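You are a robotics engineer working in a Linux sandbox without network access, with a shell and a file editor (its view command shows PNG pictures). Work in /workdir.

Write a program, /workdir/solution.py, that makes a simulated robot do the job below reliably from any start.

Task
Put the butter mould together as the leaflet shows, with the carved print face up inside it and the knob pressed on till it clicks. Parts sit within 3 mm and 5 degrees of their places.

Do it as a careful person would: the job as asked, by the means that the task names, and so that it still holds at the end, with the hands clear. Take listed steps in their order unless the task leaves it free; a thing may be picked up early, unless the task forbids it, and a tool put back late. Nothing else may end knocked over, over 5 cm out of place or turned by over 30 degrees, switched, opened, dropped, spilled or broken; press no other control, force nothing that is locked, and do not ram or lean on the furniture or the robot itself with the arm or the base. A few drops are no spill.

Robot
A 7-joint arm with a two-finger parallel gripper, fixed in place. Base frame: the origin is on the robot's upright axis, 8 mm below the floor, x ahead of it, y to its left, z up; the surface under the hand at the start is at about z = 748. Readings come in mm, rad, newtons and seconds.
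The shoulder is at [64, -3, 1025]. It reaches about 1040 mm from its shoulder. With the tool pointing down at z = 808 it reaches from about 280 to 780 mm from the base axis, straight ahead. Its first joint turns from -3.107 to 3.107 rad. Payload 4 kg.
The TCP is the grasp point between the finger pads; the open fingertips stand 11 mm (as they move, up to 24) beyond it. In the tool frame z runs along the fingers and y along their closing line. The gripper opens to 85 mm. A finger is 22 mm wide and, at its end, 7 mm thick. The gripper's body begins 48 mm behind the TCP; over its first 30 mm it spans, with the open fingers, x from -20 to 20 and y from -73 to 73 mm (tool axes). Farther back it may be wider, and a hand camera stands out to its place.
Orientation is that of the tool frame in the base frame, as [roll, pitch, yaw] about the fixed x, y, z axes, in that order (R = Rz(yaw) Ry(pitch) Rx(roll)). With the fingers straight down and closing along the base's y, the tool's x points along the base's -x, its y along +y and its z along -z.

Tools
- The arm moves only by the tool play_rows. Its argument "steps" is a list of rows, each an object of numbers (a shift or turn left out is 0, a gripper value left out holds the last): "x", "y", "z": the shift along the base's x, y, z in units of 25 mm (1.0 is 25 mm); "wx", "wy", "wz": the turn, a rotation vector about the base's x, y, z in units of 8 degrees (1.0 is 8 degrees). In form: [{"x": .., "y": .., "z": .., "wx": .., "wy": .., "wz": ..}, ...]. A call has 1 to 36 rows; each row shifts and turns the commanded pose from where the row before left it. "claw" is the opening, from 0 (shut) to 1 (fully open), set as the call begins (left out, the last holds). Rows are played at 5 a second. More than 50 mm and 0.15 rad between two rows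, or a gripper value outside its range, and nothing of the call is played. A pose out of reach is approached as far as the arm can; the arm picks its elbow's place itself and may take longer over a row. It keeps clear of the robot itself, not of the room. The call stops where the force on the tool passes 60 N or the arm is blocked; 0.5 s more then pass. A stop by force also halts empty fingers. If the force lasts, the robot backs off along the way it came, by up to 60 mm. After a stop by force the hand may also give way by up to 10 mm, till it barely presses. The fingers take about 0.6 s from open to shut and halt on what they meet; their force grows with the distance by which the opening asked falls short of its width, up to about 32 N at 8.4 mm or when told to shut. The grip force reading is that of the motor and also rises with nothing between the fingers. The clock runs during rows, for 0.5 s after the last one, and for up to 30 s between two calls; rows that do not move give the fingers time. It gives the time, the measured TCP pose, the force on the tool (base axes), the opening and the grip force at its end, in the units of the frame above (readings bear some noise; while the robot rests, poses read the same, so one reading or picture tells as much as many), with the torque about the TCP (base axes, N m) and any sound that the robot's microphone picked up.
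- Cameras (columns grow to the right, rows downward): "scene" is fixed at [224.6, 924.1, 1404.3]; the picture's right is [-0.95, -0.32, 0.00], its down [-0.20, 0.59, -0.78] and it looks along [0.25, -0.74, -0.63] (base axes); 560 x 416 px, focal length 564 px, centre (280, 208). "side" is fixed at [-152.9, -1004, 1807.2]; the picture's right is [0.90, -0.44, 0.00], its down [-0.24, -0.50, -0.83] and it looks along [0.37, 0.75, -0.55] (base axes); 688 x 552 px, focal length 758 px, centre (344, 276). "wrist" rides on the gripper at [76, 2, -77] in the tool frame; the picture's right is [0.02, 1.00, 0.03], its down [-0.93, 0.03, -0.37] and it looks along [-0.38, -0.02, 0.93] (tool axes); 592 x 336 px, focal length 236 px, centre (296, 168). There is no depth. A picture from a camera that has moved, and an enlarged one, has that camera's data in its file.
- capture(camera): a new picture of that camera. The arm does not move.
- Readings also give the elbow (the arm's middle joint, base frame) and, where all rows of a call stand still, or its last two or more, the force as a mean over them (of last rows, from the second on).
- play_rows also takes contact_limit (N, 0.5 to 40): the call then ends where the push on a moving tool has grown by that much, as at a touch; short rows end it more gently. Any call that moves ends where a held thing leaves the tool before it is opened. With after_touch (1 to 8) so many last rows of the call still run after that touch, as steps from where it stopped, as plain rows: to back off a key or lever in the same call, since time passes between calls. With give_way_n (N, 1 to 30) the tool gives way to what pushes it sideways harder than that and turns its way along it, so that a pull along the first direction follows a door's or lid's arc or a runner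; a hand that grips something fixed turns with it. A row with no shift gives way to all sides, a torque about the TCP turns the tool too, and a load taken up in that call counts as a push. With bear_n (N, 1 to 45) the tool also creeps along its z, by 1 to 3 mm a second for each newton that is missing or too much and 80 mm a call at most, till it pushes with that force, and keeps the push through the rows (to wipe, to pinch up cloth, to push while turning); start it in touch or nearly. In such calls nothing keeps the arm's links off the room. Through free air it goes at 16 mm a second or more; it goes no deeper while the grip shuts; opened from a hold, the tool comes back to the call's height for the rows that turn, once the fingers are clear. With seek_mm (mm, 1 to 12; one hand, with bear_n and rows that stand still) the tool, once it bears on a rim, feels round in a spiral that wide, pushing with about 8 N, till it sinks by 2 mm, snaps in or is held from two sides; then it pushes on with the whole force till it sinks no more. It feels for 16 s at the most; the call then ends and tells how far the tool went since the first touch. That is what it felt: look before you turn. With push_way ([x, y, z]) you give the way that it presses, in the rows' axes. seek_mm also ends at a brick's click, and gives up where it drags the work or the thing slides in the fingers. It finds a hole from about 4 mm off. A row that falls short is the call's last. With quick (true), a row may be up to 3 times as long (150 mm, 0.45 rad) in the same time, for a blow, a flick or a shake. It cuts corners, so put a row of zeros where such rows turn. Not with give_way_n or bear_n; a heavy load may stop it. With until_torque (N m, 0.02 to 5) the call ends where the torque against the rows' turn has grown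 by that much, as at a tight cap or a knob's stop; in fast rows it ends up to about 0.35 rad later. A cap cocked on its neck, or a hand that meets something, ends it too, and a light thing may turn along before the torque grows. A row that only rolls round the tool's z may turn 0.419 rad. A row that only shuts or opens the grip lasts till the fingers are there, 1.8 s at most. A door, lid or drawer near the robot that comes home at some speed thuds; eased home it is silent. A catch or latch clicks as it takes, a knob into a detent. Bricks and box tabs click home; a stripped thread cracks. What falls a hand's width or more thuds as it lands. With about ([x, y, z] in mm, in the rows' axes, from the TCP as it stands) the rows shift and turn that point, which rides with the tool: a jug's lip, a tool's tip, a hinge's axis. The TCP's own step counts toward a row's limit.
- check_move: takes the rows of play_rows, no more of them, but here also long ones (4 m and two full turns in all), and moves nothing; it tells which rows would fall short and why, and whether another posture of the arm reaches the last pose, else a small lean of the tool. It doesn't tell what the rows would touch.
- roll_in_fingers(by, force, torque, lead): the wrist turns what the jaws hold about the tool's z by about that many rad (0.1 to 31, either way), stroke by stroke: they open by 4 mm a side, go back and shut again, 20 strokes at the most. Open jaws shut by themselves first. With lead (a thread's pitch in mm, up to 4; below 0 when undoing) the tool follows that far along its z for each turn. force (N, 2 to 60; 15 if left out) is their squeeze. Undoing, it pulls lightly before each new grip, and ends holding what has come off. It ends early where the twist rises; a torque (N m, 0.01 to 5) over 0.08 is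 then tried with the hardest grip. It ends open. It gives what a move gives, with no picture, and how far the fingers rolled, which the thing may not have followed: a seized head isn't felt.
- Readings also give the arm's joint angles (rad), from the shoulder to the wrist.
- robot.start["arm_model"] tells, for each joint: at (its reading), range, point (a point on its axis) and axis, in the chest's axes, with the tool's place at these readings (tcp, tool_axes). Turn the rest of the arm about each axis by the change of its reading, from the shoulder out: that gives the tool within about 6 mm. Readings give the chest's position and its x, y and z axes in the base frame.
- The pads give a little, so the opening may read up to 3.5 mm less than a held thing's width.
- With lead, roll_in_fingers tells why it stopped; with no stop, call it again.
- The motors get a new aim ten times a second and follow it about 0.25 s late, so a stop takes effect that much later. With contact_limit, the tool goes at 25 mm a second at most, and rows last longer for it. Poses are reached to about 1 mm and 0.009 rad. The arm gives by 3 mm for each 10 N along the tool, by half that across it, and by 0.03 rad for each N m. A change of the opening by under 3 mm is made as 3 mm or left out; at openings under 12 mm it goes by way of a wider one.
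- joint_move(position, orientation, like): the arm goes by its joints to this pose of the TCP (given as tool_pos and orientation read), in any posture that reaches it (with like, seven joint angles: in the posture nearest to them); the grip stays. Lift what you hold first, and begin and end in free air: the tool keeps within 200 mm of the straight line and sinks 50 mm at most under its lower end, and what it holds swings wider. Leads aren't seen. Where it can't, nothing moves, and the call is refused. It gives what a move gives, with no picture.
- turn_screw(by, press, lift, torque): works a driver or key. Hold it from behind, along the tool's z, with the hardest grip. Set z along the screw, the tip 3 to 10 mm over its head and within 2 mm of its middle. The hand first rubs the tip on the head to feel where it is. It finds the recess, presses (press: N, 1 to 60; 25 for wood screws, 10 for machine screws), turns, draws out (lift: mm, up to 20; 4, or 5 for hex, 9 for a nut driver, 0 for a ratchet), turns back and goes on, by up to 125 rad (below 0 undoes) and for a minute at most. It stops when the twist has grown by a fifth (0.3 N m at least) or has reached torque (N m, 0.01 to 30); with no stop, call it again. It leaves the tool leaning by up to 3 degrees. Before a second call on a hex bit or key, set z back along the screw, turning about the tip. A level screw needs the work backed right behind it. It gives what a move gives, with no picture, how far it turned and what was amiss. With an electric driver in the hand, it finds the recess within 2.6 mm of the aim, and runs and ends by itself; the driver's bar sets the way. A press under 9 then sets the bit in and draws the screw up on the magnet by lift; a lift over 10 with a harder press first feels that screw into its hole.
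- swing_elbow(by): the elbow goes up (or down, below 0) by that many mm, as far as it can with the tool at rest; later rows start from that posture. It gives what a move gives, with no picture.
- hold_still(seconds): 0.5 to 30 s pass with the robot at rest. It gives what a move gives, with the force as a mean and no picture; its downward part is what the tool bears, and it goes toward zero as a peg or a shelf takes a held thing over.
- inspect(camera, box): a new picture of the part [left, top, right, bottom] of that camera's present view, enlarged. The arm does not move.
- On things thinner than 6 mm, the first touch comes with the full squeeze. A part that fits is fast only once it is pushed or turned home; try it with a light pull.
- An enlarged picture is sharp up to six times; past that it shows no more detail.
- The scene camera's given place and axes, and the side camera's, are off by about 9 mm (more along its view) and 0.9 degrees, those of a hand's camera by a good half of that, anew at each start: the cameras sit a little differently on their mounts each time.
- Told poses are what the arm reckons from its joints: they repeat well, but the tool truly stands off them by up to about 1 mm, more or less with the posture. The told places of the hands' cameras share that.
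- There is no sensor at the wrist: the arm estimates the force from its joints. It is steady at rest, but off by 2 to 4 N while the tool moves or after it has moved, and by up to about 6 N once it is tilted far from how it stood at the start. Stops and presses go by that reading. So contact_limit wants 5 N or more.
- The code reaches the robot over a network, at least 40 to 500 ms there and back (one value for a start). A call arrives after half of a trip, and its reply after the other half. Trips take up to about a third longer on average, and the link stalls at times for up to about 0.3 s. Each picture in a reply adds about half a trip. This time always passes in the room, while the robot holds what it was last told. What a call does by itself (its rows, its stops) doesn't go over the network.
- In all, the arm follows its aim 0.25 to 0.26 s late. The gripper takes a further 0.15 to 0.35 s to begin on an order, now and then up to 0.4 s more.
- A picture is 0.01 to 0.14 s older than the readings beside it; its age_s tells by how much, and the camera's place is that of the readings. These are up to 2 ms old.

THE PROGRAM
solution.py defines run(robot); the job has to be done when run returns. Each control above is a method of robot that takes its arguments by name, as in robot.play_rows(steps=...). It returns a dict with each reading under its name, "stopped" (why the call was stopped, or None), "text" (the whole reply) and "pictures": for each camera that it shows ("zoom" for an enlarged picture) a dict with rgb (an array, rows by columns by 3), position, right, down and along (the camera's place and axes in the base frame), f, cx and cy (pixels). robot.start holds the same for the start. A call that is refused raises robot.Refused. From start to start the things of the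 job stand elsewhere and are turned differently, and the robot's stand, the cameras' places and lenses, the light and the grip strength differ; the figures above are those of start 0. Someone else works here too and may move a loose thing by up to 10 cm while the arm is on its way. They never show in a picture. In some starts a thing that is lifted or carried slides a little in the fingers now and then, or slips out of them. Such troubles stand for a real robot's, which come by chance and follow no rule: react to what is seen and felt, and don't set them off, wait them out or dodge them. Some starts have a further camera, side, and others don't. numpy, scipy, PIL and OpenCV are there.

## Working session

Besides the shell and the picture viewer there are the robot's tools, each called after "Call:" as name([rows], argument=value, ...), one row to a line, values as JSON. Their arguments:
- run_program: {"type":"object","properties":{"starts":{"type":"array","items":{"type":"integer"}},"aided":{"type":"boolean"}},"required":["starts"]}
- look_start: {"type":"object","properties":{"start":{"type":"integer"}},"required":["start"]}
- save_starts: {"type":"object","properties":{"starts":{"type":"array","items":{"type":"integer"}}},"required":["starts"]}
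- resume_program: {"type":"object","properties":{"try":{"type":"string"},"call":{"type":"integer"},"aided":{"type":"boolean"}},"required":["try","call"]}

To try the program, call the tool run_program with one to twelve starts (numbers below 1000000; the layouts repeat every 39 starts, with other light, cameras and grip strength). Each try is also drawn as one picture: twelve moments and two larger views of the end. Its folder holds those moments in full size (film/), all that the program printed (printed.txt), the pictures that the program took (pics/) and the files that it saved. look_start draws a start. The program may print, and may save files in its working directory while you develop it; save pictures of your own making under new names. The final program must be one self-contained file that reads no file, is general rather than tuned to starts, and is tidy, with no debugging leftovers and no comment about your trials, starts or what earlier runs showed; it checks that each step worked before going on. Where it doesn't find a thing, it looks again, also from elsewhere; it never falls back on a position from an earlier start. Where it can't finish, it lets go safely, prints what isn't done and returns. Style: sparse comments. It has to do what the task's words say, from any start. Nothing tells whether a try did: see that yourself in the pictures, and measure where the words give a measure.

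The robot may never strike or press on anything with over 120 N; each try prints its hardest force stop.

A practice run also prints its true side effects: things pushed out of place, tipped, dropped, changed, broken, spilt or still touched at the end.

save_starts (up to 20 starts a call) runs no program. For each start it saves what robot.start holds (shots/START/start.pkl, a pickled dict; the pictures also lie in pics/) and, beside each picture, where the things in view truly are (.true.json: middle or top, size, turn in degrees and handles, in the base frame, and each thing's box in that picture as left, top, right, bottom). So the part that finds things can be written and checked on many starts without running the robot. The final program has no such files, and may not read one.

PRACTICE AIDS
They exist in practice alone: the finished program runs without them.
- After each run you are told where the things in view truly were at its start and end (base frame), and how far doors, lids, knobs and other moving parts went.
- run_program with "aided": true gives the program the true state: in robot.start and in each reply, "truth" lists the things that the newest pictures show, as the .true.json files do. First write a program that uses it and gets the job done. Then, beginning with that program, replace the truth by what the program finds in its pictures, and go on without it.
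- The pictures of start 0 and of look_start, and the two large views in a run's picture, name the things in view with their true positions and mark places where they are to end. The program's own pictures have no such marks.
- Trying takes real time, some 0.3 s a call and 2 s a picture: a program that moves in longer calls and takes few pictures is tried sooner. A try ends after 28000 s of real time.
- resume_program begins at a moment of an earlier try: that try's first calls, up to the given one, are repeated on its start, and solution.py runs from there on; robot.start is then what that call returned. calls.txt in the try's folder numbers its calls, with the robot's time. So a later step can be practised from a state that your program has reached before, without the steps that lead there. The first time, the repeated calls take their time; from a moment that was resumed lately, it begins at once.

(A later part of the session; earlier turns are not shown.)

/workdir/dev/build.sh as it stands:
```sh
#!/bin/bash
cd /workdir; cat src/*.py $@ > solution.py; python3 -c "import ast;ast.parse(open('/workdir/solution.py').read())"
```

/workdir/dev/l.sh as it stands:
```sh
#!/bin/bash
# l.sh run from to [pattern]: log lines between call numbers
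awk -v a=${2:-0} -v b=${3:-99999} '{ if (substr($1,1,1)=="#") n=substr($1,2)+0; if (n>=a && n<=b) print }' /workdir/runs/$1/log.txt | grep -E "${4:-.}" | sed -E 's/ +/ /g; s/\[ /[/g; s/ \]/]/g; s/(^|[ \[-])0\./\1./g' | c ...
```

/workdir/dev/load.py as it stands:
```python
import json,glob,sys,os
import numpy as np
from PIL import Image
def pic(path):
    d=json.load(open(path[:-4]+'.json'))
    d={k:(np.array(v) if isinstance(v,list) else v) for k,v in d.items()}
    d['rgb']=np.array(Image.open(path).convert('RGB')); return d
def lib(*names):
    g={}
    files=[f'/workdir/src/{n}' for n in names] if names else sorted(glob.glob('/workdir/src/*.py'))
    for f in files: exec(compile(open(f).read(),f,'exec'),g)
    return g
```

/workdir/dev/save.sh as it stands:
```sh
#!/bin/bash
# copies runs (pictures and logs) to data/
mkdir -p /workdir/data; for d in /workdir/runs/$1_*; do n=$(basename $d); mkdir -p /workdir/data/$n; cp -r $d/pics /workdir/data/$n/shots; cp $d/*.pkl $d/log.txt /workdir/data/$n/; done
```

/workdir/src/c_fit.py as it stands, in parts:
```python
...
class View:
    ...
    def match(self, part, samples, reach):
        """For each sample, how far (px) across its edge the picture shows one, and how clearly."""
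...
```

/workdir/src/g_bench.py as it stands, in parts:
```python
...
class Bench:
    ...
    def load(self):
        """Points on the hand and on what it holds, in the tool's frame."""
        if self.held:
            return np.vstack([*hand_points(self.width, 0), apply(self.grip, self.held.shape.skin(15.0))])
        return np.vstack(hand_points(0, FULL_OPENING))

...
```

View /tmp/m.png

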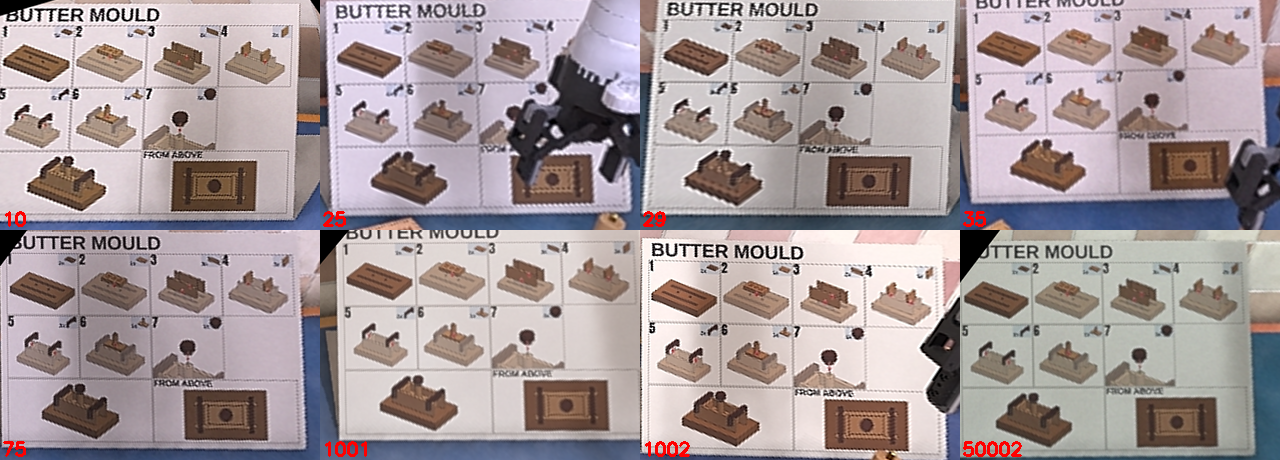

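```bash
cd /workdir && rm -rf runs/01* runs/02[0-8]* && dev/build.sh dev/dbg.py dev/wrap.py && wc solution.py
```

```text
  2052  12707 103898 solution.py
```

Call:
run_program(starts=[3016,3017,3018,3019,3020,3021,3022,3023,3024,3025,3026,3027])

```text
start 3016: the program ran to its end; ended at 452 s after 259 calls; force stops 0; side effects: none; picture: runs/030_start3016/film.png
truly, at the start (base frame, mm): mould base middle [491.0, 203.0, 760.0], turned 1.0 degrees; carved print middle [679.0, 312.0, 746.0], turned -41.0 degrees; side board middle [550.0, 474.0, 782.0], turned 91.0 degrees; end board middle [495.0, 473.0, 777.0], turned -88.0 degrees; dark yoke middle [653.0, 443.0, 761.0], turned 129.0 degrees; side board middle [585.0, -119.0, 782.0], turned -93.0 degrees; end board middle [530.0, -116.0, 777.0], turned 87.0 degrees; dark yoke middle [467.0, 24.0, 761.0], turned -132.0 degrees; butter plunger middle [699.0, -111.0, 781.0], turned 82.0 degrees; plunger knob middle [647.0, 94.0, 754.0], turned -2.0 degrees; draining block middle [530.0, -116.0, 749.0], turned -93.0 degrees
truly, at the end (base frame, mm): mould base middle [491.0, 203.0, 760.0], turned 1.0 degrees; carved print middle [491.0, 203.0, 782.0], turned 1.0 degrees; side board middle [492.0, 168.0, 799.0], turned 1.0 degrees; end board middle [430.0, 203.0, 804.0], turned -89.0 degrees; dark yoke middle [572.0, 206.0, 826.0], turned -89.0 degrees; side board middle [491.0, 240.0, 799.0], turned -179.0 degrees; end board middle [553.0, 205.0, 804.0], turned -89.0 degrees; dark yoke middle [410.0, 202.0, 826.0], turned -89.0 degrees; butter plunger middle [493.0, 205.0, 833.0], turned -179.0 degrees; plunger knob middle [493.0, 205.0, 882.0], turned 17.0 degrees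; draining block middle [530.0, -116.0, 749.0], turned -93.0 degrees
The butter mould is assembled and the knob has clicked.
cpu 62 s

start 3017: the program ran to its end; ended at 533 s after 279 calls; force stops 0; side effects: none; picture: runs/030_start3017/film.png
truly, at the start (base frame, mm): mould base middle [578.0, 133.0, 770.0], turned -80.0 degrees; carved print middle [736.0, 170.0, 756.0], turned 24.0 degrees; side board middle [726.0, 420.0, 792.0], turned 86.0 degrees; end board middle [671.0, 424.0, 787.0], turned 86.0 degrees; dark yoke middle [475.0, 365.0, 772.0], turned 52.0 degrees; side board middle [676.0, -127.0, 792.0], turned -52.0 degrees; end board middle [633.0, -161.0, 787.0], turned 128.0 degrees; dark yoke middle [456.0, 7.0, 772.0], turned -119.0 degrees; butter plunger middle [751.0, 70.0, 792.0], turned 3.0 degrees; plunger knob middle [446.0, 172.0, 764.0], turned -30.0 degrees
truly, at the end (base frame, mm): mould base middle [578.0, 133.0, 770.0], turned -80.0 degrees; carved print middle [579.0, 133.0, 792.0], turned 100.0 degrees; side board middle [543.0, 127.0, 809.0], turned -80.0 degrees; end board middle [568.0, 193.0, 814.0], turned 10.0 degrees; dark yoke middle [593.0, 53.0, 836.0], turned 10.0 degrees; side board middle [614.0, 139.0, 809.0], turned 100.0 degrees; end board middle [590.0, 73.0, 814.0], turned -170.0 degrees; dark yoke middle [565.0, 213.0, 836.0], turned -170.0 degrees; butter plunger middle [580.0, 134.0, 844.0], turned 100.0 degrees; plunger knob middle [580.0, 134.0, 893.0], turned -5.0 degrees; draining block middle [633.0, -161.0, 759.0], turned -52.0 degrees
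The butter mould is assembled and the knob has clicked.
cpu 63 s

start 3018: the program ran to its end; ended at 439 s after 253 calls; force stops 0; side effects: none; picture: runs/030_start3018/film.png
truly, at the start (base frame, mm): mould base middle [468.0, 96.0, 760.0], turned -81.0 degrees; carved print middle [641.0, 177.0, 746.0], turned 107.0 degrees; side board middle [600.0, 358.0, 782.0], turned 71.0 degrees; end board middle [548.0, 376.0, 777.0], turned 71.0 degrees; dark yoke middle [369.0, 250.0, 762.0], turned -125.0 degrees; side board middle [556.0, -214.0, 782.0], turned -107.0 degrees; end board middle [503.0, -199.0, 777.0], turned 73.0 degrees; dark yoke middle [336.0, -98.0, 762.0], turned 142.0 degrees; butter plunger middle [616.0, -3.0, 782.0], turned 77.0 degrees; plunger knob middle [715.0, 292.0, 754.0], turned 10.0 degrees; draining block middle [503.0, -199.0, 749.0], turned -107.0 degrees; leaflet middle [797.0, -53.0, 871.0], turned -93.0 degrees
truly, at the end (base frame, mm): mould base middle [468.0, 96.0, 760.0], turned -81.0 degrees; carved print middle [468.0, 96.0, 782.0], turned -82.0 degrees; side board middle [504.0, 101.0, 799.0], turned 99.0 degrees; end board middle [478.0, 35.0, 804.0], turned 9.0 degrees; dark yoke middle [481.0, 15.0, 826.0], turned -171.0 degrees; side board middle [433.0, 90.0, 799.0], turned -81.0 degrees; end board middle [460.0, 156.0, 804.0], turned -171.0 degrees; dark yoke middle [456.0, 176.0, 826.0], turned -171.0 degrees; butter plunger middle [469.0, 96.0, 834.0], turned 99.0 degrees; plunger knob middle [469.0, 96.0, 882.0], turned -12.0 degrees; draining block middle [503.0, -199.0, 749.0], turned -107.0 degrees; leaflet middle [797.0, -53.0, 871.0], turned -93.0 degrees
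The butter mould is assembled and the knob has clicked.
cpu 65 s

start 3019: the program ran to its end; ended at 420 s after 261 calls; force stops 0; side effects: none; picture: runs/030_start3019/film.png
truly, at the start (base frame, mm): mould base middle [573.0, 174.0, 752.0], turned -110.0 degrees; carved print middle [750.0, 239.0, 738.0], turned 76.0 degrees; side board middle [731.0, 462.0, 774.0], turned 67.0 degrees; end board middle [680.0, 483.0, 769.0], turned 67.0 degrees; dark yoke middle [480.0, 383.0, 754.0], turned -84.0 degrees; side board middle [588.0, -106.0, 774.0], turned -106.0 degrees; end board middle [535.0, -90.0, 769.0], turned 74.0 degrees; dark yoke middle [431.0, -25.0, 754.0], turned -109.0 degrees; butter plunger middle [730.0, 67.0, 774.0], turned -85.0 degrees; plunger knob middle [697.0, -124.0, 746.0], turned 22.0 degrees; draining block middle [535.0, -90.0, 741.0], turned -106.0 degrees
truly, at the end (base frame, mm): mould base middle [573.0, 174.0, 752.0], turned -110.0 degrees; carved print middle [573.0, 174.0, 774.0], turned 70.0 degrees; side board middle [607.0, 162.0, 791.0], turned 70.0 degrees; end board middle [594.0, 231.0, 796.0], turned -20.0 degrees; dark yoke middle [546.0, 97.0, 818.0], turned 160.0 degrees; side board middle [539.0, 186.0, 791.0], turned -110.0 degrees; end board middle [552.0, 117.0, 796.0], turned -20.0 degrees; dark yoke middle [601.0, 250.0, 818.0], turned 160.0 degrees; butter plunger middle [575.0, 174.0, 826.0], turned -110.0 degrees; plunger knob middle [575.0, 174.0, 874.0], turned 32.0 degrees; draining block middle [680.0, 483.0, 741.0], turned -113.0 degrees; draining block middle [535.0, -90.0, 741.0], turned -106.0 degrees
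The butter mould is assembled and the knob has clicked.
cpu 64 s

start 3020: the program ran to its end; ended at 586 s after 321 calls; force stops 0; side effects: none; picture: runs/030_start3020/film.png
truly, at the start (base frame, mm): mould base middle [439.0, 158.0, 769.0], turned -73.0 degrees; carved print middle [647.0, 200.0, 755.0], turned 85.0 degrees; side board middle [452.0, 474.0, 791.0], turned 97.0 degrees; end board middle [398.0, 467.0, 786.0], turned 97.0 degrees; dark yoke middle [568.0, 338.0, 771.0], turned -88.0 degrees; side board middle [486.0, -145.0, 791.0], turned -90.0 degrees; end board middle [431.0, -145.0, 786.0], turned 90.0 degrees; dark yoke middle [308.0, -110.0, 754.0], turned 99.0 degrees; butter plunger middle [572.0, -54.0, 791.0], turned 73.0 degrees; plunger knob middle [633.0, 104.0, 763.0], turned -127.0 degrees; draining block middle [431.0, -145.0, 758.0], turned -90.0 degrees
truly, at the end (base frame, mm): mould base middle [439.0, 158.0, 769.0], turned -73.0 degrees; carved print middle [438.0, 158.0, 791.0], turned 107.0 degrees; side board middle [474.0, 168.0, 808.0], turned 107.0 degrees; end board middle [457.0, 100.0, 813.0], turned 17.0 degrees; dark yoke middle [463.0, 80.0, 835.0], turned -163.0 degrees; side board middle [405.0, 147.0, 808.0], turned -73.0 degrees; end board middle [422.0, 216.0, 813.0], turned -163.0 degrees; dark yoke middle [416.0, 235.0, 835.0], turned -163.0 degrees; butter plunger middle [440.0, 158.0, 843.0], turned 107.0 degrees; plunger knob middle [440.0, 158.0, 891.0], turned -126.0 degrees; draining block middle [398.0, 467.0, 758.0], turned -83.0 degrees
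Looking again: the knob didn't lie well in the fingers.
#266 481s MISHAP
The butter mould is assembled and the knob has clicked.
cpu 76 s

start 3021: the program ran to its end; ended at 1114 s after 501 calls; force stops 0; side effects: mould yoke0 on the floor; picture: runs/030_start3021/film.png
truly, at the start (base frame, mm): mould base middle [469.0, 286.0, 761.0], turned -102.0 degrees; carved print middle [636.0, 141.0, 747.0], turned 94.0 degrees; side board middle [539.0, 606.0, 783.0], turned 132.0 degrees; end board middle [498.0, 569.0, 778.0], turned 132.0 degrees; dark yoke middle [332.0, 585.0, 763.0], turned 69.0 degrees; side board middle [559.0, -34.0, 783.0], turned -86.0 degrees; end board middle [505.0, -37.0, 778.0], turned 94.0 degrees; dark yoke middle [364.0, -42.0, 763.0], turned 135.0 degrees; butter plunger middle [744.0, 77.0, 783.0], turned -95.0 degrees; plunger knob middle [344.0, 381.0, 755.0], turned -170.0 degrees; draining block middle [498.0, 569.0, 750.0], turned -48.0 degrees
truly, at the end (base frame, mm): mould base middle [435.0, 235.0, 761.0], turned -104.0 degrees; carved print middle [435.0, 235.0, 783.0], turned 76.0 degrees; side board middle [400.0, 244.0, 800.0], turned -104.0 degrees; end board middle [449.0, 294.0, 805.0], turned -14.0 degrees; dark yoke middle [228.0, 170.0, 6.0], turned 154.0 degrees; side board middle [470.0, 226.0, 800.0], turned 76.0 degrees; end board middle [420.0, 176.0, 805.0], turned 166.0 degrees; dark yoke middle [415.0, 157.0, 827.0], turned 166.0 degrees; butter plunger middle [744.0, 77.0, 783.0], turned -95.0 degrees; plunger knob middle [344.0, 381.0, 755.0], turned -170.0 degrees; draining block middle [505.0, -37.0, 750.0], turned -86.0 degrees; leaflet middle [819.0, 377.0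, 872.0], turned -80.0 degrees
as.
#44 110s MISHAP
#104 225s travel FAIL [  75.  -218.5   15.9] [ 0.015  0.001 -2.388] STOP F [2.3, -1.2, -0.1] op 0.0 [('stopped in row 5', 'the held thing left the too
Looking again: the side board slipped out of the fingers.
#104 225s MISHAP
Looking again: the end board didn't lie well in the fingers.
#186 368s MISHAP
#260 498s travel FAIL [-12.   86.1  15.7] [ 0.008 -0.001  0.274] STOP F [-1.0, 2.3, -1.2] op 0.0 [('stopped in row 17', 'the held thing left the tool;
Looking again: the yoke slipped out of the fingers.
#260 498s MISHAP
#343 746s travel FAIL [ -30.2 -119.9  -47.2] [-0.007  0.011 -0.325] STOP F [-0.7, 0.7, 0.1] op 0.0 [('stopped in row 4', 'the held thing left the tool
Looking again: the yoke slipped out of the fingers.
#343 746s MISHAP
Stopped because the yoke is nowhere to be seen. Not done: placing the yoke, placing the plunger, placing the knob, pressing the knob on.
cpu 238 s

start 3022: the program ran to its end; ended at 1041 s after 408 calls; force stops 0; side effects: mould yoke0 on the floor; picture: runs/030_start3022/film.png
truly, at the start (base frame, mm): mould base middle [535.0, 19.0, 754.0], turned -100.0 degrees; carved print middle [707.0, 103.0, 740.0], turned -81.0 degrees; side board middle [543.0, 311.0, 776.0], turned 91.0 degrees; end board middle [488.0, 310.0, 771.0], turned 91.0 degrees; dark yoke middle [433.0, 309.0, 764.0], turned 91.0 degrees; side board middle [534.0, -281.0, 776.0], turned -112.0 degrees; end board middle [483.0, -261.0, 771.0], turned -113.0 degrees; dark yoke middle [385.0, -122.0, 755.0], turned -106.0 degrees; butter plunger middle [701.0, -270.0, 775.0], turned 146.0 degrees; plunger knob middle [649.0, -37.0, 748.0], turned -3.0 degrees; draining block middle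 [483.0, -261.0, 743.0], turned -112.0 degrees
truly, at the end (base frame, mm): mould base middle [535.0, 19.0, 754.0], turned -100.0 degrees; carved print middle [535.0, 19.0, 776.0], turned -100.0 degrees; side board middle [570.0, 12.0, 793.0], turned 80.0 degrees; end board middle [524.0, -42.0, 798.0], turned -10.0 degrees; dark yoke middle [63.0, 386.0, -1.0], turned -141.0 degrees; side board middle [499.0, 25.0, 793.0], turned -100.0 degrees; end board middle [545.0, 78.0, 798.0], turned -10.0 degrees; dark yoke middle [520.0, -61.0, 819.0], turned -10.0 degrees; butter plunger middle [701.0, -270.0, 775.0], turned 146.0 degrees; plunger knob middle [649.0, -37.0, 748.0], turned -3.0 degrees; draining block middle [483.0, -261.0, 743.0], turned -112.0 degrees; leaflet middle [899.0, 21.0, 864.0], turned -83.0 degrees; draining block middle [488.0, 310.0, 743.0], turned -89.0 degrees
#152 312s travel FAIL [-64.2 276.2 -57.1] [0.    0.011 1.335] STOP F [-0.4, 0.0, 0.5] op 0.0 [('stopped in row 5', 'the held thing left the tool; the 
Looking again: the yoke slipped out of the fingers.
#152 312s MISHAP
Looking again: there was no room to take the print.
#247 617s MISHAP
Stopped because the yoke is nowhere to be seen. Not done: placing the yoke, placing the plunger, placing the knob, pressing the knob on.
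cpu 267 s

start 3023: the program ran to its end; ended at 544 s after 277 calls; force stops 0; side effects: none; picture: runs/030_start3023/film.png
truly, at the start (base frame, mm): mould base middle [563.0, 4.0, 755.0], turned -91.0 degrees; carved print middle [736.0, 181.0, 741.0], turned 6.0 degrees; side board middle [599.0, 329.0, 777.0], turned 81.0 degrees; end board middle [545.0, 338.0, 772.0], turned 81.0 degrees; dark yoke middle [438.0, 68.0, 757.0], turned -66.0 degrees; side board middle [600.0, -299.0, 777.0], turned -96.0 degrees; end board middle [546.0, -293.0, 772.0], turned 84.0 degrees; dark yoke middle [491.0, -288.0, 766.0], turned 84.0 degrees; butter plunger middle [760.0, -202.0, 777.0], turned -129.0 degrees; plunger knob middle [431.0, -30.0, 749.0], turned -12.0 degrees; draining block middle [545.0, 338.0, 744.0], turned -99.0 degrees
truly, at the end (base frame, mm): mould base middle [563.0, 4.0, 755.0], turned -91.0 degrees; carved print middle [564.0, 4.0, 777.0], turned 89.0 degrees; side board middle [600.0, 3.0, 794.0], turned 89.0 degrees; end board middle [563.0, -58.0, 799.0], turned -1.0 degrees; dark yoke middle [566.0, 84.0, 821.0], turned -1.0 degrees; side board middle [528.0, 4.0, 794.0], turned -91.0 degrees; end board middle [566.0, 64.0, 799.0], turned 179.0 degrees; dark yoke middle [562.0, -78.0, 821.0], turned 179.0 degrees; butter plunger middle [565.0, 3.0, 829.0], turned 89.0 degrees; plunger knob middle [565.0, 3.0, 877.0], turned 65.0 degrees; draining block middle [545.0, 338.0, 744.0], turned -99.0 degrees
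Looking again: the yoke slipped out of the fingers.
#147 302s MISHAP
The butter mould is assembled and the knob has clicked.
cpu 60 s

start 3024: the program ran to its end; ended at 464 s after 281 calls; force stops 0; side effects: none; picture: runs/030_start3024/film.png
truly, at the start (base frame, mm): mould base middle [591.0, 196.0, 761.0], turned 80.0 degrees; carved print middle [763.0, 114.0, 747.0], turned -115.0 degrees; side board middle [770.0, 485.0, 783.0], turned 80.0 degrees; end board middle [716.0, 494.0, 778.0], turned 80.0 degrees; dark yoke middle [533.0, 497.0, 762.0], turned 100.0 degrees; side board middle [636.0, -105.0, 783.0], turned -91.0 degrees; end board middle [581.0, -104.0, 778.0], turned 89.0 degrees; dark yoke middle [464.0, -42.0, 762.0], turned 92.0 degrees; butter plunger middle [738.0, -101.0, 782.0], turned 101.0 degrees; plunger knob middle [446.0, 199.0, 755.0], turned -9.0 degrees; draining block middle [581.0, -104.0, 750.0], turned -91.0 degrees
truly, at the end (base frame, mm): mould base middle [591.0, 196.0, 761.0], turned 80.0 degrees; carved print middle [591.0, 197.0, 783.0], turned -99.0 degrees; side board middle [556.0, 203.0, 800.0], turned -100.0 degrees; end board middle [602.0, 257.0, 805.0], turned -10.0 degrees; dark yoke middle [578.0, 117.0, 826.0], turned -10.0 degrees; side board middle [627.0, 191.0, 800.0], turned 80.0 degrees; end board middle [581.0, 136.0, 805.0], turned 170.0 degrees; dark yoke middle [605.0, 276.0, 826.0], turned 170.0 degrees; butter plunger middle [593.0, 197.0, 834.0], turned -100.0 degrees; plunger knob middle [593.0, 197.0, 883.0], turned 9.0 degrees; draining block middle [716.0, 494.0, 750.0], turned -100.0 degrees
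The butter mould is assembled and the knob has clicked.
cpu 60 s

start 3025: the program ran to its end; ended at 481 s after 289 calls; force stops 0; side effects: none; picture: runs/030_start3025/film.png
truly, at the start (base frame, mm): mould base middle [510.0, 154.0, 768.0], turned -88.0 degrees; carved print middle [619.0, 401.0, 754.0], turned -113.0 degrees; side board middle [523.0, 498.0, 790.0], turned 97.0 degrees; end board middle [468.0, 492.0, 785.0], turned 97.0 degrees; dark yoke middle [365.0, 253.0, 769.0], turned 101.0 degrees; side board middle [503.0, -118.0, 790.0], turned -99.0 degrees; end board middle [449.0, -110.0, 785.0], turned 81.0 degrees; dark yoke middle [364.0, 121.0, 769.0], turned 99.0 degrees; butter plunger middle [652.0, -95.0, 789.0], turned -72.0 degrees; plunger knob middle [663.0, 137.0, 762.0], turned 101.0 degrees; draining block middle [468.0, 492.0, 757.0], turned -83.0 degrees
truly, at the end (base frame, mm): mould base middle [510.0, 154.0, 768.0], turned -88.0 degrees; carved print middle [510.0, 154.0, 790.0], turned 92.0 degrees; side board middle [547.0, 155.0, 807.0], turned 92.0 degrees; end board middle [513.0, 93.0, 812.0], turned 2.0 degrees; dark yoke middle [514.0, 74.0, 834.0], turned 2.0 degrees; side board middle [475.0, 153.0, 807.0], turned -88.0 degrees; end board middle [509.0, 215.0, 812.0], turned -178.0 degrees; dark yoke middle [508.0, 235.0, 834.0], turned 2.0 degrees; butter plunger middle [512.0, 155.0, 841.0], turned -88.0 degrees; plunger knob middle [512.0, 155.0, 890.0], turned 132.0 degrees; draining block middle [449.0, -110.0, 757.0], turned -99.0 degrees
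The butter mould is assembled and the knob has clicked.
cpu 62 s

start 3026: the program ran to its end; ended at 488 s after 249 calls; force stops 0; side effects: none; picture: runs/030_start3026/film.png
truly, at the start (base frame, mm): mould base middle [499.0, 136.0, 756.0], turned -93.0 degrees; carved print middle [613.0, 363.0, 742.0], turned 83.0 degrees; side board middle [472.0, 421.0, 778.0], turned 91.0 degrees; end board middle [417.0, 420.0, 773.0], turned 91.0 degrees; dark yoke middle [346.0, 165.0, 757.0], turned -133.0 degrees; side board middle [535.0, -135.0, 778.0], turned -96.0 degrees; end board middle [481.0, -129.0, 773.0], turned 84.0 degrees; dark yoke middle [369.0, -125.0, 757.0], turned -106.0 degrees; butter plunger middle [702.0, -163.0, 777.0], turned -32.0 degrees; plunger knob middle [640.0, -43.0, 750.0], turned 164.0 degrees; draining block middle [481.0, -129.0, 745.0], turned -96.0 degrees
truly, at the end (base frame, mm): mould base middle [499.0, 136.0, 756.0], turned -93.0 degrees; carved print middle [500.0, 136.0, 778.0], turned 87.0 degrees; side board middle [536.0, 134.0, 795.0], turned 87.0 degrees; end board middle [497.0, 75.0, 800.0], turned -3.0 degrees; dark yoke middle [496.0, 54.0, 821.0], turned 177.0 degrees; side board middle [464.0, 137.0, 795.0], turned -93.0 degrees; end board middle [503.0, 197.0, 800.0], turned 177.0 degrees; dark yoke middle [504.0, 217.0, 821.0], turned -3.0 degrees; butter plunger middle [501.0, 136.0, 829.0], turned -93.0 degrees; plunger knob middle [501.0, 136.0, 878.0], turned -151.0 degrees; draining block middle [481.0, -129.0, 745.0], turned -96.0 degrees; leaflet middle [838.0, 192.0, 866.0], turned -78.0 degrees
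The butter mould is assembled and the knob has clicked.
cpu 58 s

start 3027: the program ran to its end; ended at 421 s after 251 calls; force stops 0; side effects: none; picture: runs/030_start3027/film.png
truly, at the start (base frame, mm): mould base middle [560.0, 116.0, 769.0], turned -85.0 degrees; carved print middle [733.0, 93.0, 755.0], turned 89.0 degrees; side board middle [630.0, 464.0, 791.0], turned 102.0 degrees; end board middle [576.0, 452.0, 786.0], turned 102.0 degrees; dark yoke middle [737.0, 231.0, 770.0], turned 40.0 degrees; side board middle [570.0, -173.0, 791.0], turned -83.0 degrees; end board middle [515.0, -179.0, 786.0], turned -85.0 degrees; dark yoke middle [413.0, 83.0, 770.0], turned 62.0 degrees; butter plunger middle [688.0, -151.0, 790.0], turned -118.0 degrees; plunger knob middle [744.0, 327.0, 763.0], turned -57.0 degrees; draining block middle [515.0, -179.0, 758.0], turned -83.0 degrees
truly, at the end (base frame, mm): mould base middle [560.0, 116.0, 769.0], turned -85.0 degrees; carved print middle [560.0, 116.0, 791.0], turned 95.0 degrees; side board middle [524.0, 114.0, 808.0], turned -85.0 degrees; end board middle [555.0, 178.0, 813.0], turned 5.0 degrees; dark yoke middle [553.0, 198.0, 834.0], turned 5.0 degrees; side board middle [596.0, 120.0, 808.0], turned 95.0 degrees; end board middle [565.0, 56.0, 813.0], turned 5.0 degrees; dark yoke middle [567.0, 36.0, 834.0], turned 5.0 degrees; butter plunger middle [561.0, 116.0, 842.0], turned -85.0 degrees; plunger knob middle [561.0, 116.0, 891.0], turned -83.0 degrees; draining block middle [515.0, -179.0, 758.0], turned -83.0 degrees
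The butter mould is assembled and the knob has clicked.
cpu 59 s
```

```bash
cd /workdir && dev/save.sh 030 >/dev/null 2>&1; W=190 dev/l.sh 030_start3022 143 260 | grep -v "way round\|rival" | head -90
```

```text
#145 297s look yoke [-.035 -.37 -.234 -. .001 -.008] .85 lean .35 .5
#147 304s down [.3 .1 -.3] [.001 -.001 -.005] F [1.0, .3, 1.4] op 28.1 
#147 304s settled [.326 .076 -.291 .001 -.001 -.005] 0
#148 306s shut [.5 .1 .1] [.002 -.001 -.005] F [1.1, .4, 1.8] op 14.1 
#151 308s inhand [.329 .287 -1.081 .003 -.009 -.002] .85 [288.]
#151 308s goal 0 4 .0 [-. . 1.] [519.628 -60.33 795.203]
#152 312s travel FAIL [-64.2 276.2 -57.1] [. .011 1.335] STOP F [-.4, .0, .5] op .0 [('stopped in row 5', 'the held thing left the tool; the commanded pose is now the measured one')] [.487, 
Looking again: the yoke slipped out of the fingers.
#152 312s MISHAP
#165 340s tracked [.134 -.297 -.202 -. . -.] .91 87.4
#165 340s upright yoke [494. 53. 793.] .32
#165 340s level yoke [495. 58. 794.] .34 [. -. 1.]
#165 340s tilted yoke [530. 56. 819.] .26 [.273 .202 .941]
#165 340s reviewed print [-.706 .962 .123 -.005 -.003 .002] .68 16.06
#165 340s reviewed side board [.288 -.088 .037 -.001 -.008 -.003] .81 67.58
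#165 340s reviewed side board [.149 -.075 -.523 .001 -.003 .001] .84 104.94
#165 340s reviewed end board [.139 .169 -.657 .002 .012 -.002] .89 36.45
#165 340s reviewed block [.004 -.116 .159 .001 . -.] .88 136.7
#165 340s known 5 placed; missing ['yoke']
#180 377s tracked [.122 .221 -.048 . . .002] .9 136.21
#180 377s upright yoke [458. -225. 777.] .37
#180 377s level yoke [472. -195. 777.] .38 [. . 1.]
#180 377s tilted yoke [444. 289. 811.] .49 [.95 .311 .02]
#180 377s reviewed print [.441 .176 -.031 .003 -.006 -.] .72 32.83
#180 377s reviewed side board [-.207 .201 -.131 .003 .002 -.001] .87 130.97
#180 377s reviewed side board [-.213 .277 -.113 .003 .004 .001] .87 124.86
#180 377s reviewed end board [.567 .056 -.347 .006 .008 -.004] .85 19.77
#180 377s reviewed end board [.915 -.128 -.286 .002 .002 .001] .86 37.48
#180 377s reviewed block [.123 -.083 .131 . .001 .] .93 107.89
#180 377s reviewed block [.168 .143 .024 -.001 .001 -.001] .88 173.86
#180 377s reviewed plunger [.01 -.011 -. . -. .] .81 77.1
#180 377s reviewed yoke [.019 -.058 .37 -. -. -.001] .84 55.58
#180 377s reviewed knob [.192 -.054 .088 . . -.] .93 87.5
#180 377s known 5 placed; missing ['yoke']
#190 425s tracked [-.135 -.77 .013 -. -. -.002] .79 44.23
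#190 425s upright yoke [427. 319. 772.] .18
#190 425s level yoke [427. 319. 772.] .18 [-. . 1.]
#190 425s tilted yoke [425. 308. 762.] -.18 [.262 -.064 .963]
#190 425s reviewed block [-.004 -.025 .102 -. -.001 .] .92 128.5
#190 425s known 5 placed; missing ['yoke']
#202 457s tracked [.053 .84 .018 -. . .003] .87 82.61
#202 457s upright yoke [521. 22. 815.] .44
#202 457s level yoke [521. 22. 815.] .44 [. -. -1.]
#202 457s tilted yoke [534. 14. 828.] .42 [.594 .544 -.593]
#202 457s reviewed print [-.363 .176 -.274 -.003 .001 -.001] .63 15.76
#202 457s reviewed side board [-.02 -.039 .139 . . -.002] .77 91.09
#202 457s reviewed side board [-.245 .067 .228 .001 .006 .001] .85 99.67
#202 457s reviewed end board [-.667 -.212 .613 -.002 -.011 -.003] .82 25.01
#202 457s reviewed end board [.384 -.229 -.346 -.003 .011 -.001] .9 26.87
#202 457s reviewed block [-.169 -.323 .193 -. .001 -.] .84 50.2
#202 457s reviewed block [.043 -.003 .028 .001 .001 .] .9 114.85
#202 457s reviewed plunger [-.064 .052 .028 -. .001 .003] .79 49.31
#202 457s reviewed yoke [.118 1.311 -.734 .001 .001 .008] .81 59.35
#202 457s reviewed knob [-.017 -.052 -.276 -. -. .] .96 61.77
#202 457s known 5 placed; missing ['yoke']
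#212 504s tracked [.076 -.069 -.311 -. -. -.001] .98 82.42
#212 504s upright yoke [540. 311. 765.] .3
#212 504s level yoke [540. 311. 765.] .3 [.001 -.002 1.]
#212 504s tilted yoke [536. -8. 816.] .25 [-.223 .245 .943]
#212 504s reviewed print [-.006 .395 -1.053 -.007 -.01 .001] .82 32.23
#212 504s reviewed side board [.746 .041 -.258 -. -.01 -.001] .91 120.68
#212 504s reviewed side board [.133 .146 -.259 .001 -.002 .] .9 125.1
#212 504s reviewed end board [-.727 .685 -.3 .012 -. -.002] .93 44.76
#212 504s reviewed end board [.801 -.122 -.111 . -.002 -.006] .95 50.09
#212 504s known 5 placed; missing ['yoke']
#227 537s tracked [.109 -.053 -.219 . . -.001] .94 77.76
#227 537s upright yoke [540. 48. 823.] .42
#227 537s level yoke [540. 48. 823.] .42 [. -. 1.]
#227 537s tilted yoke [536. 52. 834.] .4 [-.027 .544 .839]
#227 537s reviewed print [-2.899 1.284 2.808 .051 .155 -.007] .79 22.96
#227 537s reviewed side board [-.268 .134 -.219 .002 .004 -.001] .87 92.52
#227 537s reviewed side board [-.411 .144 -.051 .004 .008 -.] .81 82.31
#227 537s reviewed end board [-.591 .291 -.498 .009 -.006 -.002] .86 21.9
#227 537s reviewed end board [.453 .489 -.313 .01 .01 -.004] .77 27.85
#227 537s reviewed block [.148 .212 .351 .001 .002 .] .88 79.06
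#227 537s reviewed block [.173 -.087 .064 .001 .001 .] .92 103.13
#227 537s reviewed plunger [-.088 -.152 .032 -. . -.001] .81 60.83
#227 537s reviewed yoke [-.04 -.281 .114 .001 .001 -.012] .88 92.59
#227 537s reviewed knob [-.098 -.513 -.164 . . .] .91 47.47
#227 537s known 4 placed; missing ['yoke']
#238 582s tracked [-.198 -.044 -.207 -. . .001] .98 83.74
#238 582s upright yoke [542. 313. 765.] .35
#238 582s level yoke [542. 313. 765.] .35 [.002 .001 -1.]
#238 582s tilted yoke [525. -2. 804.] -.17 [.378 .633 .675]
#238 582s reviewed side board [.669 -.098 -.338 -.001 -.01 -.001] .89 121.4
#238 582s reviewed side board [.223 -.071 -.342 -. -.005 .001] .9 116.55
#238 582s reviewed end board [.702 -.299 -.096 -.004 .001 -.004] .96 47.28
#238 582s reviewed print [.349 -.626 .347 -.013 -.005 .015] .86 34.66
#238 582s known 4 placed; missing ['yoke']
#241 606s look end board [.126 .161 -.554 -.002 .004 -.001] .89 lean .1 .22
```

View /workdir/runs/030_start3022/film.png

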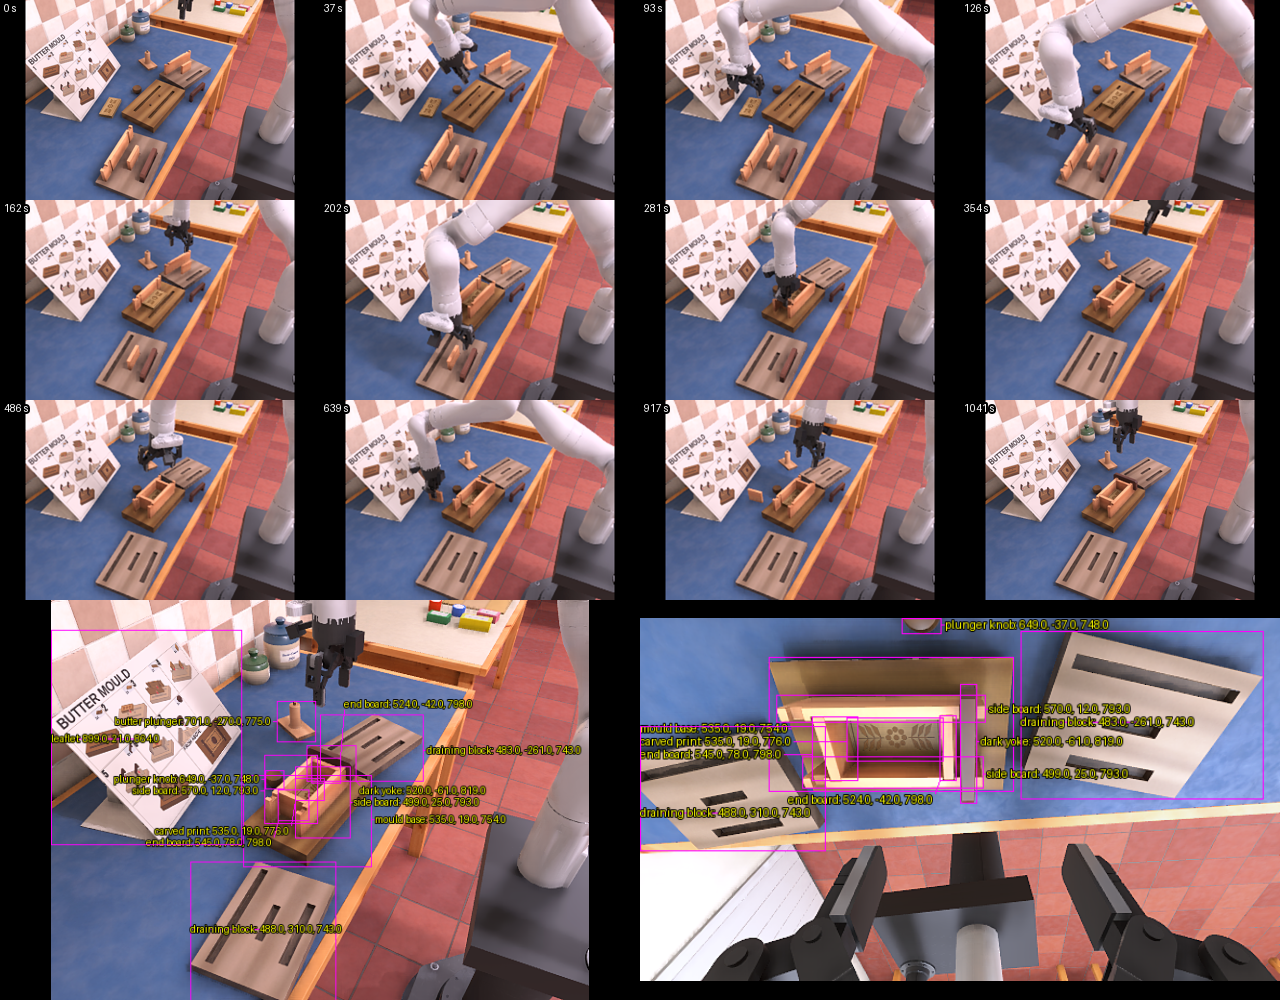

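```bash
cd /workdir && cat dev/data.py | head -40; W=190 dev/l.sh 030_start3021 250 360 | grep -v "way round\|rival\|reviewed" | head -60
```

```text
import sys,pickle,time,glob; sys.path.insert(0,'/workdir/dev')
from load import *; from pics import picmap; from draw import overlay; from mont import mont
g=lib(); g['dbg']=lambda *a:None; globals().update(g)
np.set_printoptions(precision=3,suppress=True,linewidth=200)
NAMES={'mould base':'base','carved print':'print','dark yoke':'yoke','butter plunger':'plunger','plunger knob':'knob','draining block':'block','side board':'side board','end board':'end board'}
class Run:
    def __init__(s,name):
        s.dir='/workdir/data/'+name if glob.glob('/workdir/data/'+name) else '/workdir/runs/'+name; s.keep=pickle.load(open(s.dir+'/keep.pkl','rb')); s.start,s.log=pickle.load(open(s.dir+'/log.pkl','rb')); s.map=picmap(s.dir)
        s.wrist=[n for n in s.map if s.log[n-1][1].get('camera')=='wrist']
    def state(s,n):
        r=([s.start]+[r for _,_,r in s.log[:n] if isinstance(r,dict) and 'tool_pos' in r])[-1]
        return pose(r['tool_pos'],Rotation.from_euler('xyz',r['orientation']).as_rotvec()),r['opening'],r
    def view(s,n,fix=np.eye(4)):
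        T,o,r=s.state(n); body=robot_body(T,o,np.array(r['elbow']))
        return View(pic(s.map[n]),fix,body[:2]) if n in s.wrist else View(pic(s.map[n]),fix,body,0.6)
    def truth(s,ns):
        return list({(t['name'],tuple(t['centre'])):t for n in ns for t in s.log[n-1][2].get('truth',[]) if t['name'] in NAMES}.values())
def true_part(t):
    p=Part(NAMES[t['name']],pose(t['centre'][:2]+t['foot_top_z'][:1],Z*t['yaw']*DEG)); p.tilt=t['tilt']
    if t['tilt']>45 and p.kind=='yoke': p.T=resting('yoke',-Y,t['yaw']*DEG,p.T[:3,3])
    return p
def reviews(r):
    """(call, views, scene, top, centre, radius) of each review"""
    last=None
    for k in r.keep:
        if k[1]=='survey': last=k[0]
        if k[1]=='review':
            n,_,scene,top,centre,radius,fix=k
            ns=[m for m in r.wrist if m<=last][-6:] if radius>1e4 else [m for m in r.wrist if m<=n][-4:]
            yield n,ns,fix,[Part(*p) for p in scene],top,centre,radius
#250 479s look yoke [-.096 -.932 -.012 -. -.001 -.013] .82 lean .15 .48
#252 485s down [1. .1 .5] [.002 -.002 -.001] F [-.4, .9, 1.6] op 27.6 
#253 486s settled [-.407 .664 .395 .002 -.002 -.001] 1
#254 488s shut [-.3 .7 .5] [.002 -.002 -.001] F [.4, 1.4, 1.1] op 14.0 
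#254 488s draw in [20. 34.641 .] 2.36 -19.64
#259 492s inhand [.088 -.06 .159 -.003 .002 .002] .83 [216.]
#259 492s goal 2 4 .02 [-. -. 1.] [414.475 155.677 802.676]
#260 498s travel FAIL [-12. 86.1 15.7] [.008 -.001 .274] STOP F [-1.0, 2.3, -1.2] op .0 [('stopped in row 17', 'the held thing left the tool; the commanded pose is now the measured one')] [.
Looking again: the yoke slipped out of the fingers.
#260 498s MISHAP
#273 523s tracked [-.056 .168 -.054 -. . .001] .93 98.29
#273 523s upright yoke [451. -42. 770.] .25
#273 523s level yoke [451. -42. 770.] .25 [-. .001 -1.]
#273 523s tilted yoke [439. 235. 817.] .12 [.432 .481 .763]
#273 523s known 5 placed; missing ['yoke']
#285 555s tracked [.154 .241 .063 . . .] .87 122.37
#285 555s upright yoke [467. 1. 787.] .37
#285 555s level yoke [467. 1. 787.] .37 [. . 1.]
#285 555s tilted yoke [348. 62. 783.] .49 [.197 .422 -.885]
#285 555s known 5 placed; missing ['yoke']
#297 602s tracked [-.007 -.215 -.282 -. -. -.002] .83 62.92
#297 602s upright yoke [319. 31. 809.] .25
#297 602s level yoke [310. 70. 745.] .32 [. 1. -.]
#297 602s tilted yoke [306. 3. 841.] .31 [.847 -.037 .531]
#297 602s known 5 placed; missing ['yoke']
#309 631s tracked [-.192 .334 .357 . . .001] .92 92.18
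#309 631s upright yoke [559. -32. 776.] .28
#309 631s level yoke [872. -416. 796.] .34 [-1. -. -.]
#309 631s tilted yoke [461. 248. 853.] .32 [.581 .515 .631]
#309 631s known 5 placed; missing ['yoke']
#322 678s tracked [.238 -.411 .072 -. . -.] .8 87.26
#322 678s upright yoke [458. 529. 771.] .51
#322 678s level yoke [458. 529. 771.] .51 [-.003 .002 1.]
#322 678s tilted yoke [450. 264. 877.] .49 [-.909 -.417 -.007]
#322 678s known 5 placed; missing ['yoke']
#330 718s tracked [-.123 -.224 -.163 -. . -.] .73 25.78
#330 718s upright yoke [454. 532. 773.] .2
#330 718s level yoke [454. 532. 773.] .2 [. .002 1.]
#330 718s tilted yoke [448. 528. 758.] -.37 [.015 -.105 .994]
#330 718s known 5 placed; missing ['yoke']
#336 733s look yoke [.63 .349 .274 .001 . .003] .81 lean .68 .5
#338 739s down [-.1 .5 -.5] [.002 .004 -.002] F [-.1, .5, .7] op 28.4 
#338 739s settled [-.121 .51 -.547 .002 .004 -.002] 0
#339 741s shut [.1 .7 -.1] [.003 -.002 -.] F [.0, .6, .9] op 14.0 
#342 743s inhand [-.656 -.454 -.016 -.003 -.012 .004] .82 [288.]
#342 743s goal 3 4 .02 [-. -. 1.] [414.659 155.781 802.687]
#343 746s travel FAIL [-30.2 -119.9 -47.2] [-.007 .011 -.325] STOP F [-.7, .7, .1] op .0 [('stopped in row 4', 'the held thing left the tool; the commanded pose is now the measured one')] [.
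Looking again: the yoke slipped out of the fingers.
#343 746s MISHAP
#358 772s tracked [-.074 .131 -.041 . -. .001] .92 82.69
#358 772s upright yoke [463. -50. 787.] .3
#358 772s upright yoke [463. -50. 787.] .3
#358 772s level yoke [335. -49. 747.] .87 [-.001 1. .001]
#358 772s level yoke [455. 533. 771.] .26 [-.002 .003 1.]
#358 772s tilted yoke [423. 190. 854.] .27 [.761 .545 .353]
#358 772s known 5 placed; missing ['yoke']
```

View /workdir/runs/030_start3021/film.png

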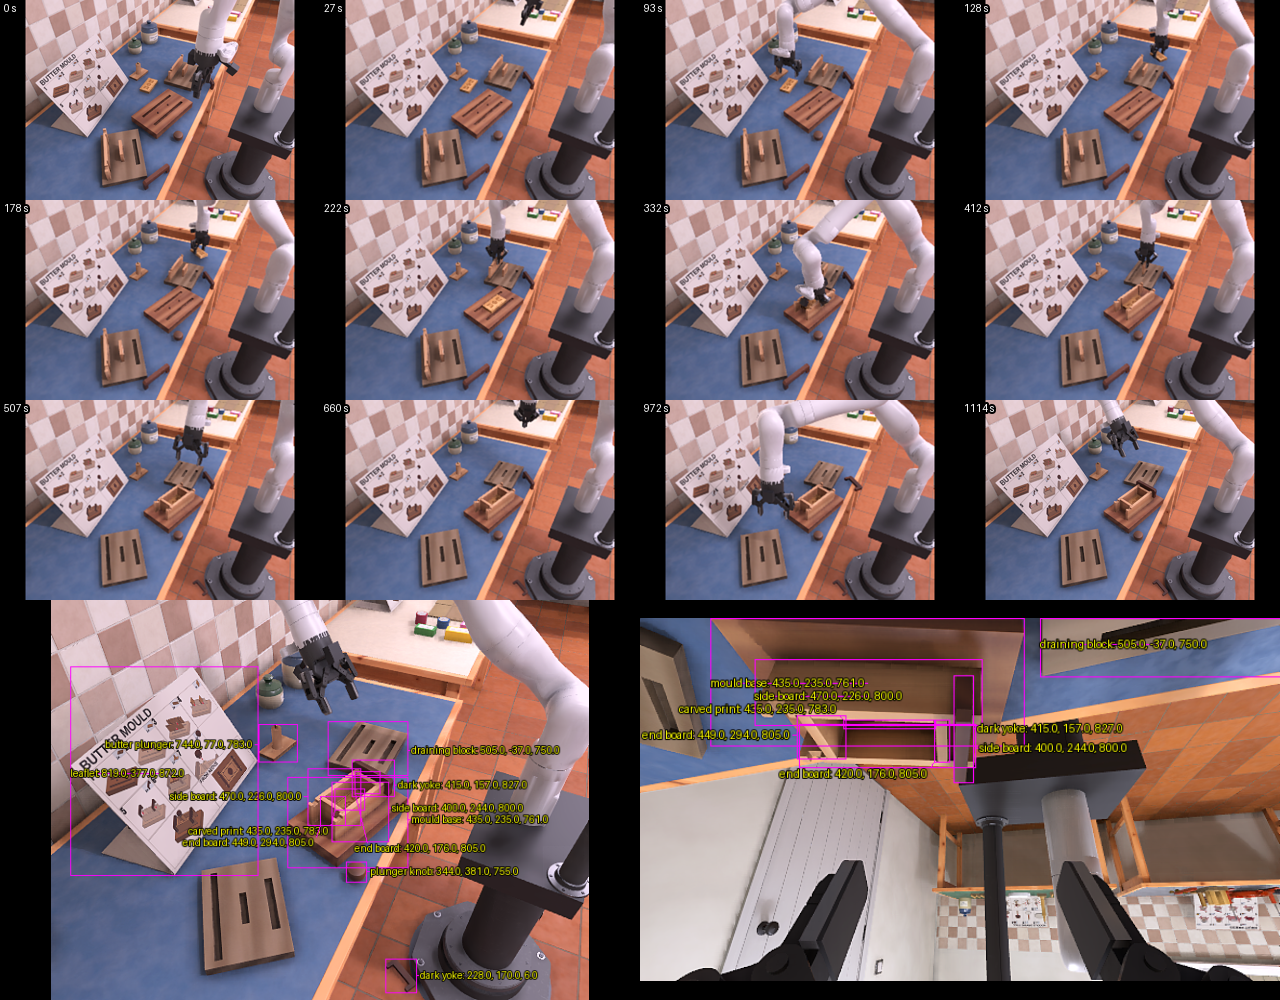

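```bash
cd /workdir && cat dev/drops.py | head -30; cat > dev/slips.py <<'E'
import re,glob,sys,pickle,numpy as np
from scipy.spatial import ConvexHull
np.set_printoptions(precision=0,suppress=True,linewidth=200)
for d in sorted(sum((glob.glob(f'/workdir/data/{p}_*') for p in sys.argv[1:]),[])):
    try: L=open(d+'/log.txt').read().splitlines()
    except Exception: continue
    start,log=pickle.load(open(d+'/log.pkl','rb'))
    try: top=[k[3] for k in pickle.load(open(d+'/keep.pkl','rb')) if k[1]=='review'][0]; S=ConvexHull(top[:,:2]).equations
    except Exception: top=None
    ins=lambda p: -(S[:,:2]@p[:2]+S[:,2]).max() if top is not None else 0
    for i,l in enumerate(L):
        m=re.match(r'Looking again: the (.*) slipped out',l)
        if not m: continue
        n=int(re.match(r'#(\d+)',L[i+1])[1]); name,kw,r=log[n-1]
        prev=[x[2] for x in log[:n-1] if isinstance(x[2],dict) and 'tool_pos' in x[2]][-1]
        shut=[int(re.match(r'#(\d+)',x)[1]) for x in L[:i] if ' shut ' in x][-1]; p0=np.array(log[shut-1][2]['tool_pos'])
        p=np.array(r['tool_pos']); land=None
        for x in L[i+1:]:
            if ' shut ' in x: break
            k=re.match(r'#\d+ \d+s (upright|level|tilted) '+m[1]+r' \[(.*?)\] ([\d.]+)',x)
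            if k and float(k[3])>0.62 and land is None: land=np.array(k[2].split(),float); how=k[1]
        print(d.split('/')[-1],'#%d'%n,m[1],'| from pick',p-p0,'| h %.0f'%(p[2]-top[0,2]),'in %.0f'%ins(p),'| row',re.findall(r'row (\d+)',r['text'])[:1],len(kw.get('steps',[])),r.get('heard',''),'| land',(land-p)[:2] if land is not None else None,how if land is not None else '')
E
python3 dev/slips.py 017 019 020 021 022 027 028 029 030
```

```text
_travel=Bench.travel
_dice={}
def _dropping(self,goal,*a,**o):
    rng=_dice.setdefault('r',np.random.default_rng(int(abs(self.arm.robot.start['pictures']['wrist']['rgb'].sum()))))
    if self.held and _dice.get('n',0)<4 and rng.random()<0.35:
        _dice['n']=_dice.get('n',0)+1
        path=self.arm.route(goal,self.lift()); k=int(rng.random()**1.5*len(path))+1
        self.arm.follow(path[:k],2); dbg('DROP',self.held.kind,self.carried.middle.round(),k,len(path))
        self.arm.claw(self.width+25,4); self.arm.rise(30)
        self.check_hold()
    return _travel(self,goal,*a,**o)
Bench.travel=_dropping
019_start45 #169 yoke | from pick [ 0.  0. 28.] | h 87 in 13 | row ['5'] 5  | land None 
020_start45 #117 end board | from pick [   2. -111.  103.] | h 160 in 160 | row ['6'] 17  | land [ 6. 33.] upright
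022_start1025 #226 knob | from pick [-0. -0. 28.] | h 57 in 293 | row ['5'] 5  | land [-5. -1.] upright
022_start1028 #52 print | from pick [-1.  0. 28.] | h 52 in 228 | row ['5'] 5  | land [ 2. -1.] upright
022_start1028 #216 yoke | from pick [ 0.  0. 28.] | h 88 in 31 | row ['5'] 5  | land [-28.  14.] level
022_start1030 #56 side board | from pick [-6. 30. 84.] | h 149 in 198 | row ['4'] 15  | land [  6. -28.] upright
022_start1033 #35 print | from pick [-0.  1. 28.] | h 49 in 239 | row ['5'] 5  | land [-3. -0.] upright
027_start2022 #241 end board | from pick [  6. 106.  86.] | h 141 in 150 | row ['6'] 19  | land [ 24. -10.] level
028_start2027 #39 print | from pick [-207. -102.   67.] | h 93 in 134 | row ['12'] 12  | land [-0. 17.] upright
029_start3005 #81 side board | from pick [-32.  66.  98.] | h 164 in 212 | row ['5'] 18  | land [ 83. -48.] tilted
029_start3007 #33 print | from pick [ 0.  0. 29.] | h 50 in 251 | row ['5'] 5  | land [-5.  3.] upright
029_start3012 #205 yoke | from pick [ 0. -0. 28.] | h 87 in 48 | row ['5'] 5  | land [ 1. -0.] upright
029_start3015 #163 yoke | from pick [ 36. -83.  70.] | h 129 in 59 | row ['5'] 16  | land [-24.  10.] level
030_start3021 #104 side board | from pick [-14.  40.  65.] | h 131 in 202 | row ['5'] 28  | land [ 10. -22.] upright
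030_start3021 #260 yoke | from pick [  71. -343.  135.] | h 194 in 77 | row ['17'] 22  | land None 
030_start3021 #343 yoke | from pick [19. 78. 71.] | h 131 in 44 | row ['4'] 12  | land [-49. -85.] level
030_start3022 #152 yoke | from pick [ 22. -92.  52.] | h 120 in 63 | row ['5'] 20  | land None 
030_start3023 #147 yoke | from pick [-1.  0. 28.] | h 97 in 95 | row ['5'] 5  | land [0. 2.] upright
```

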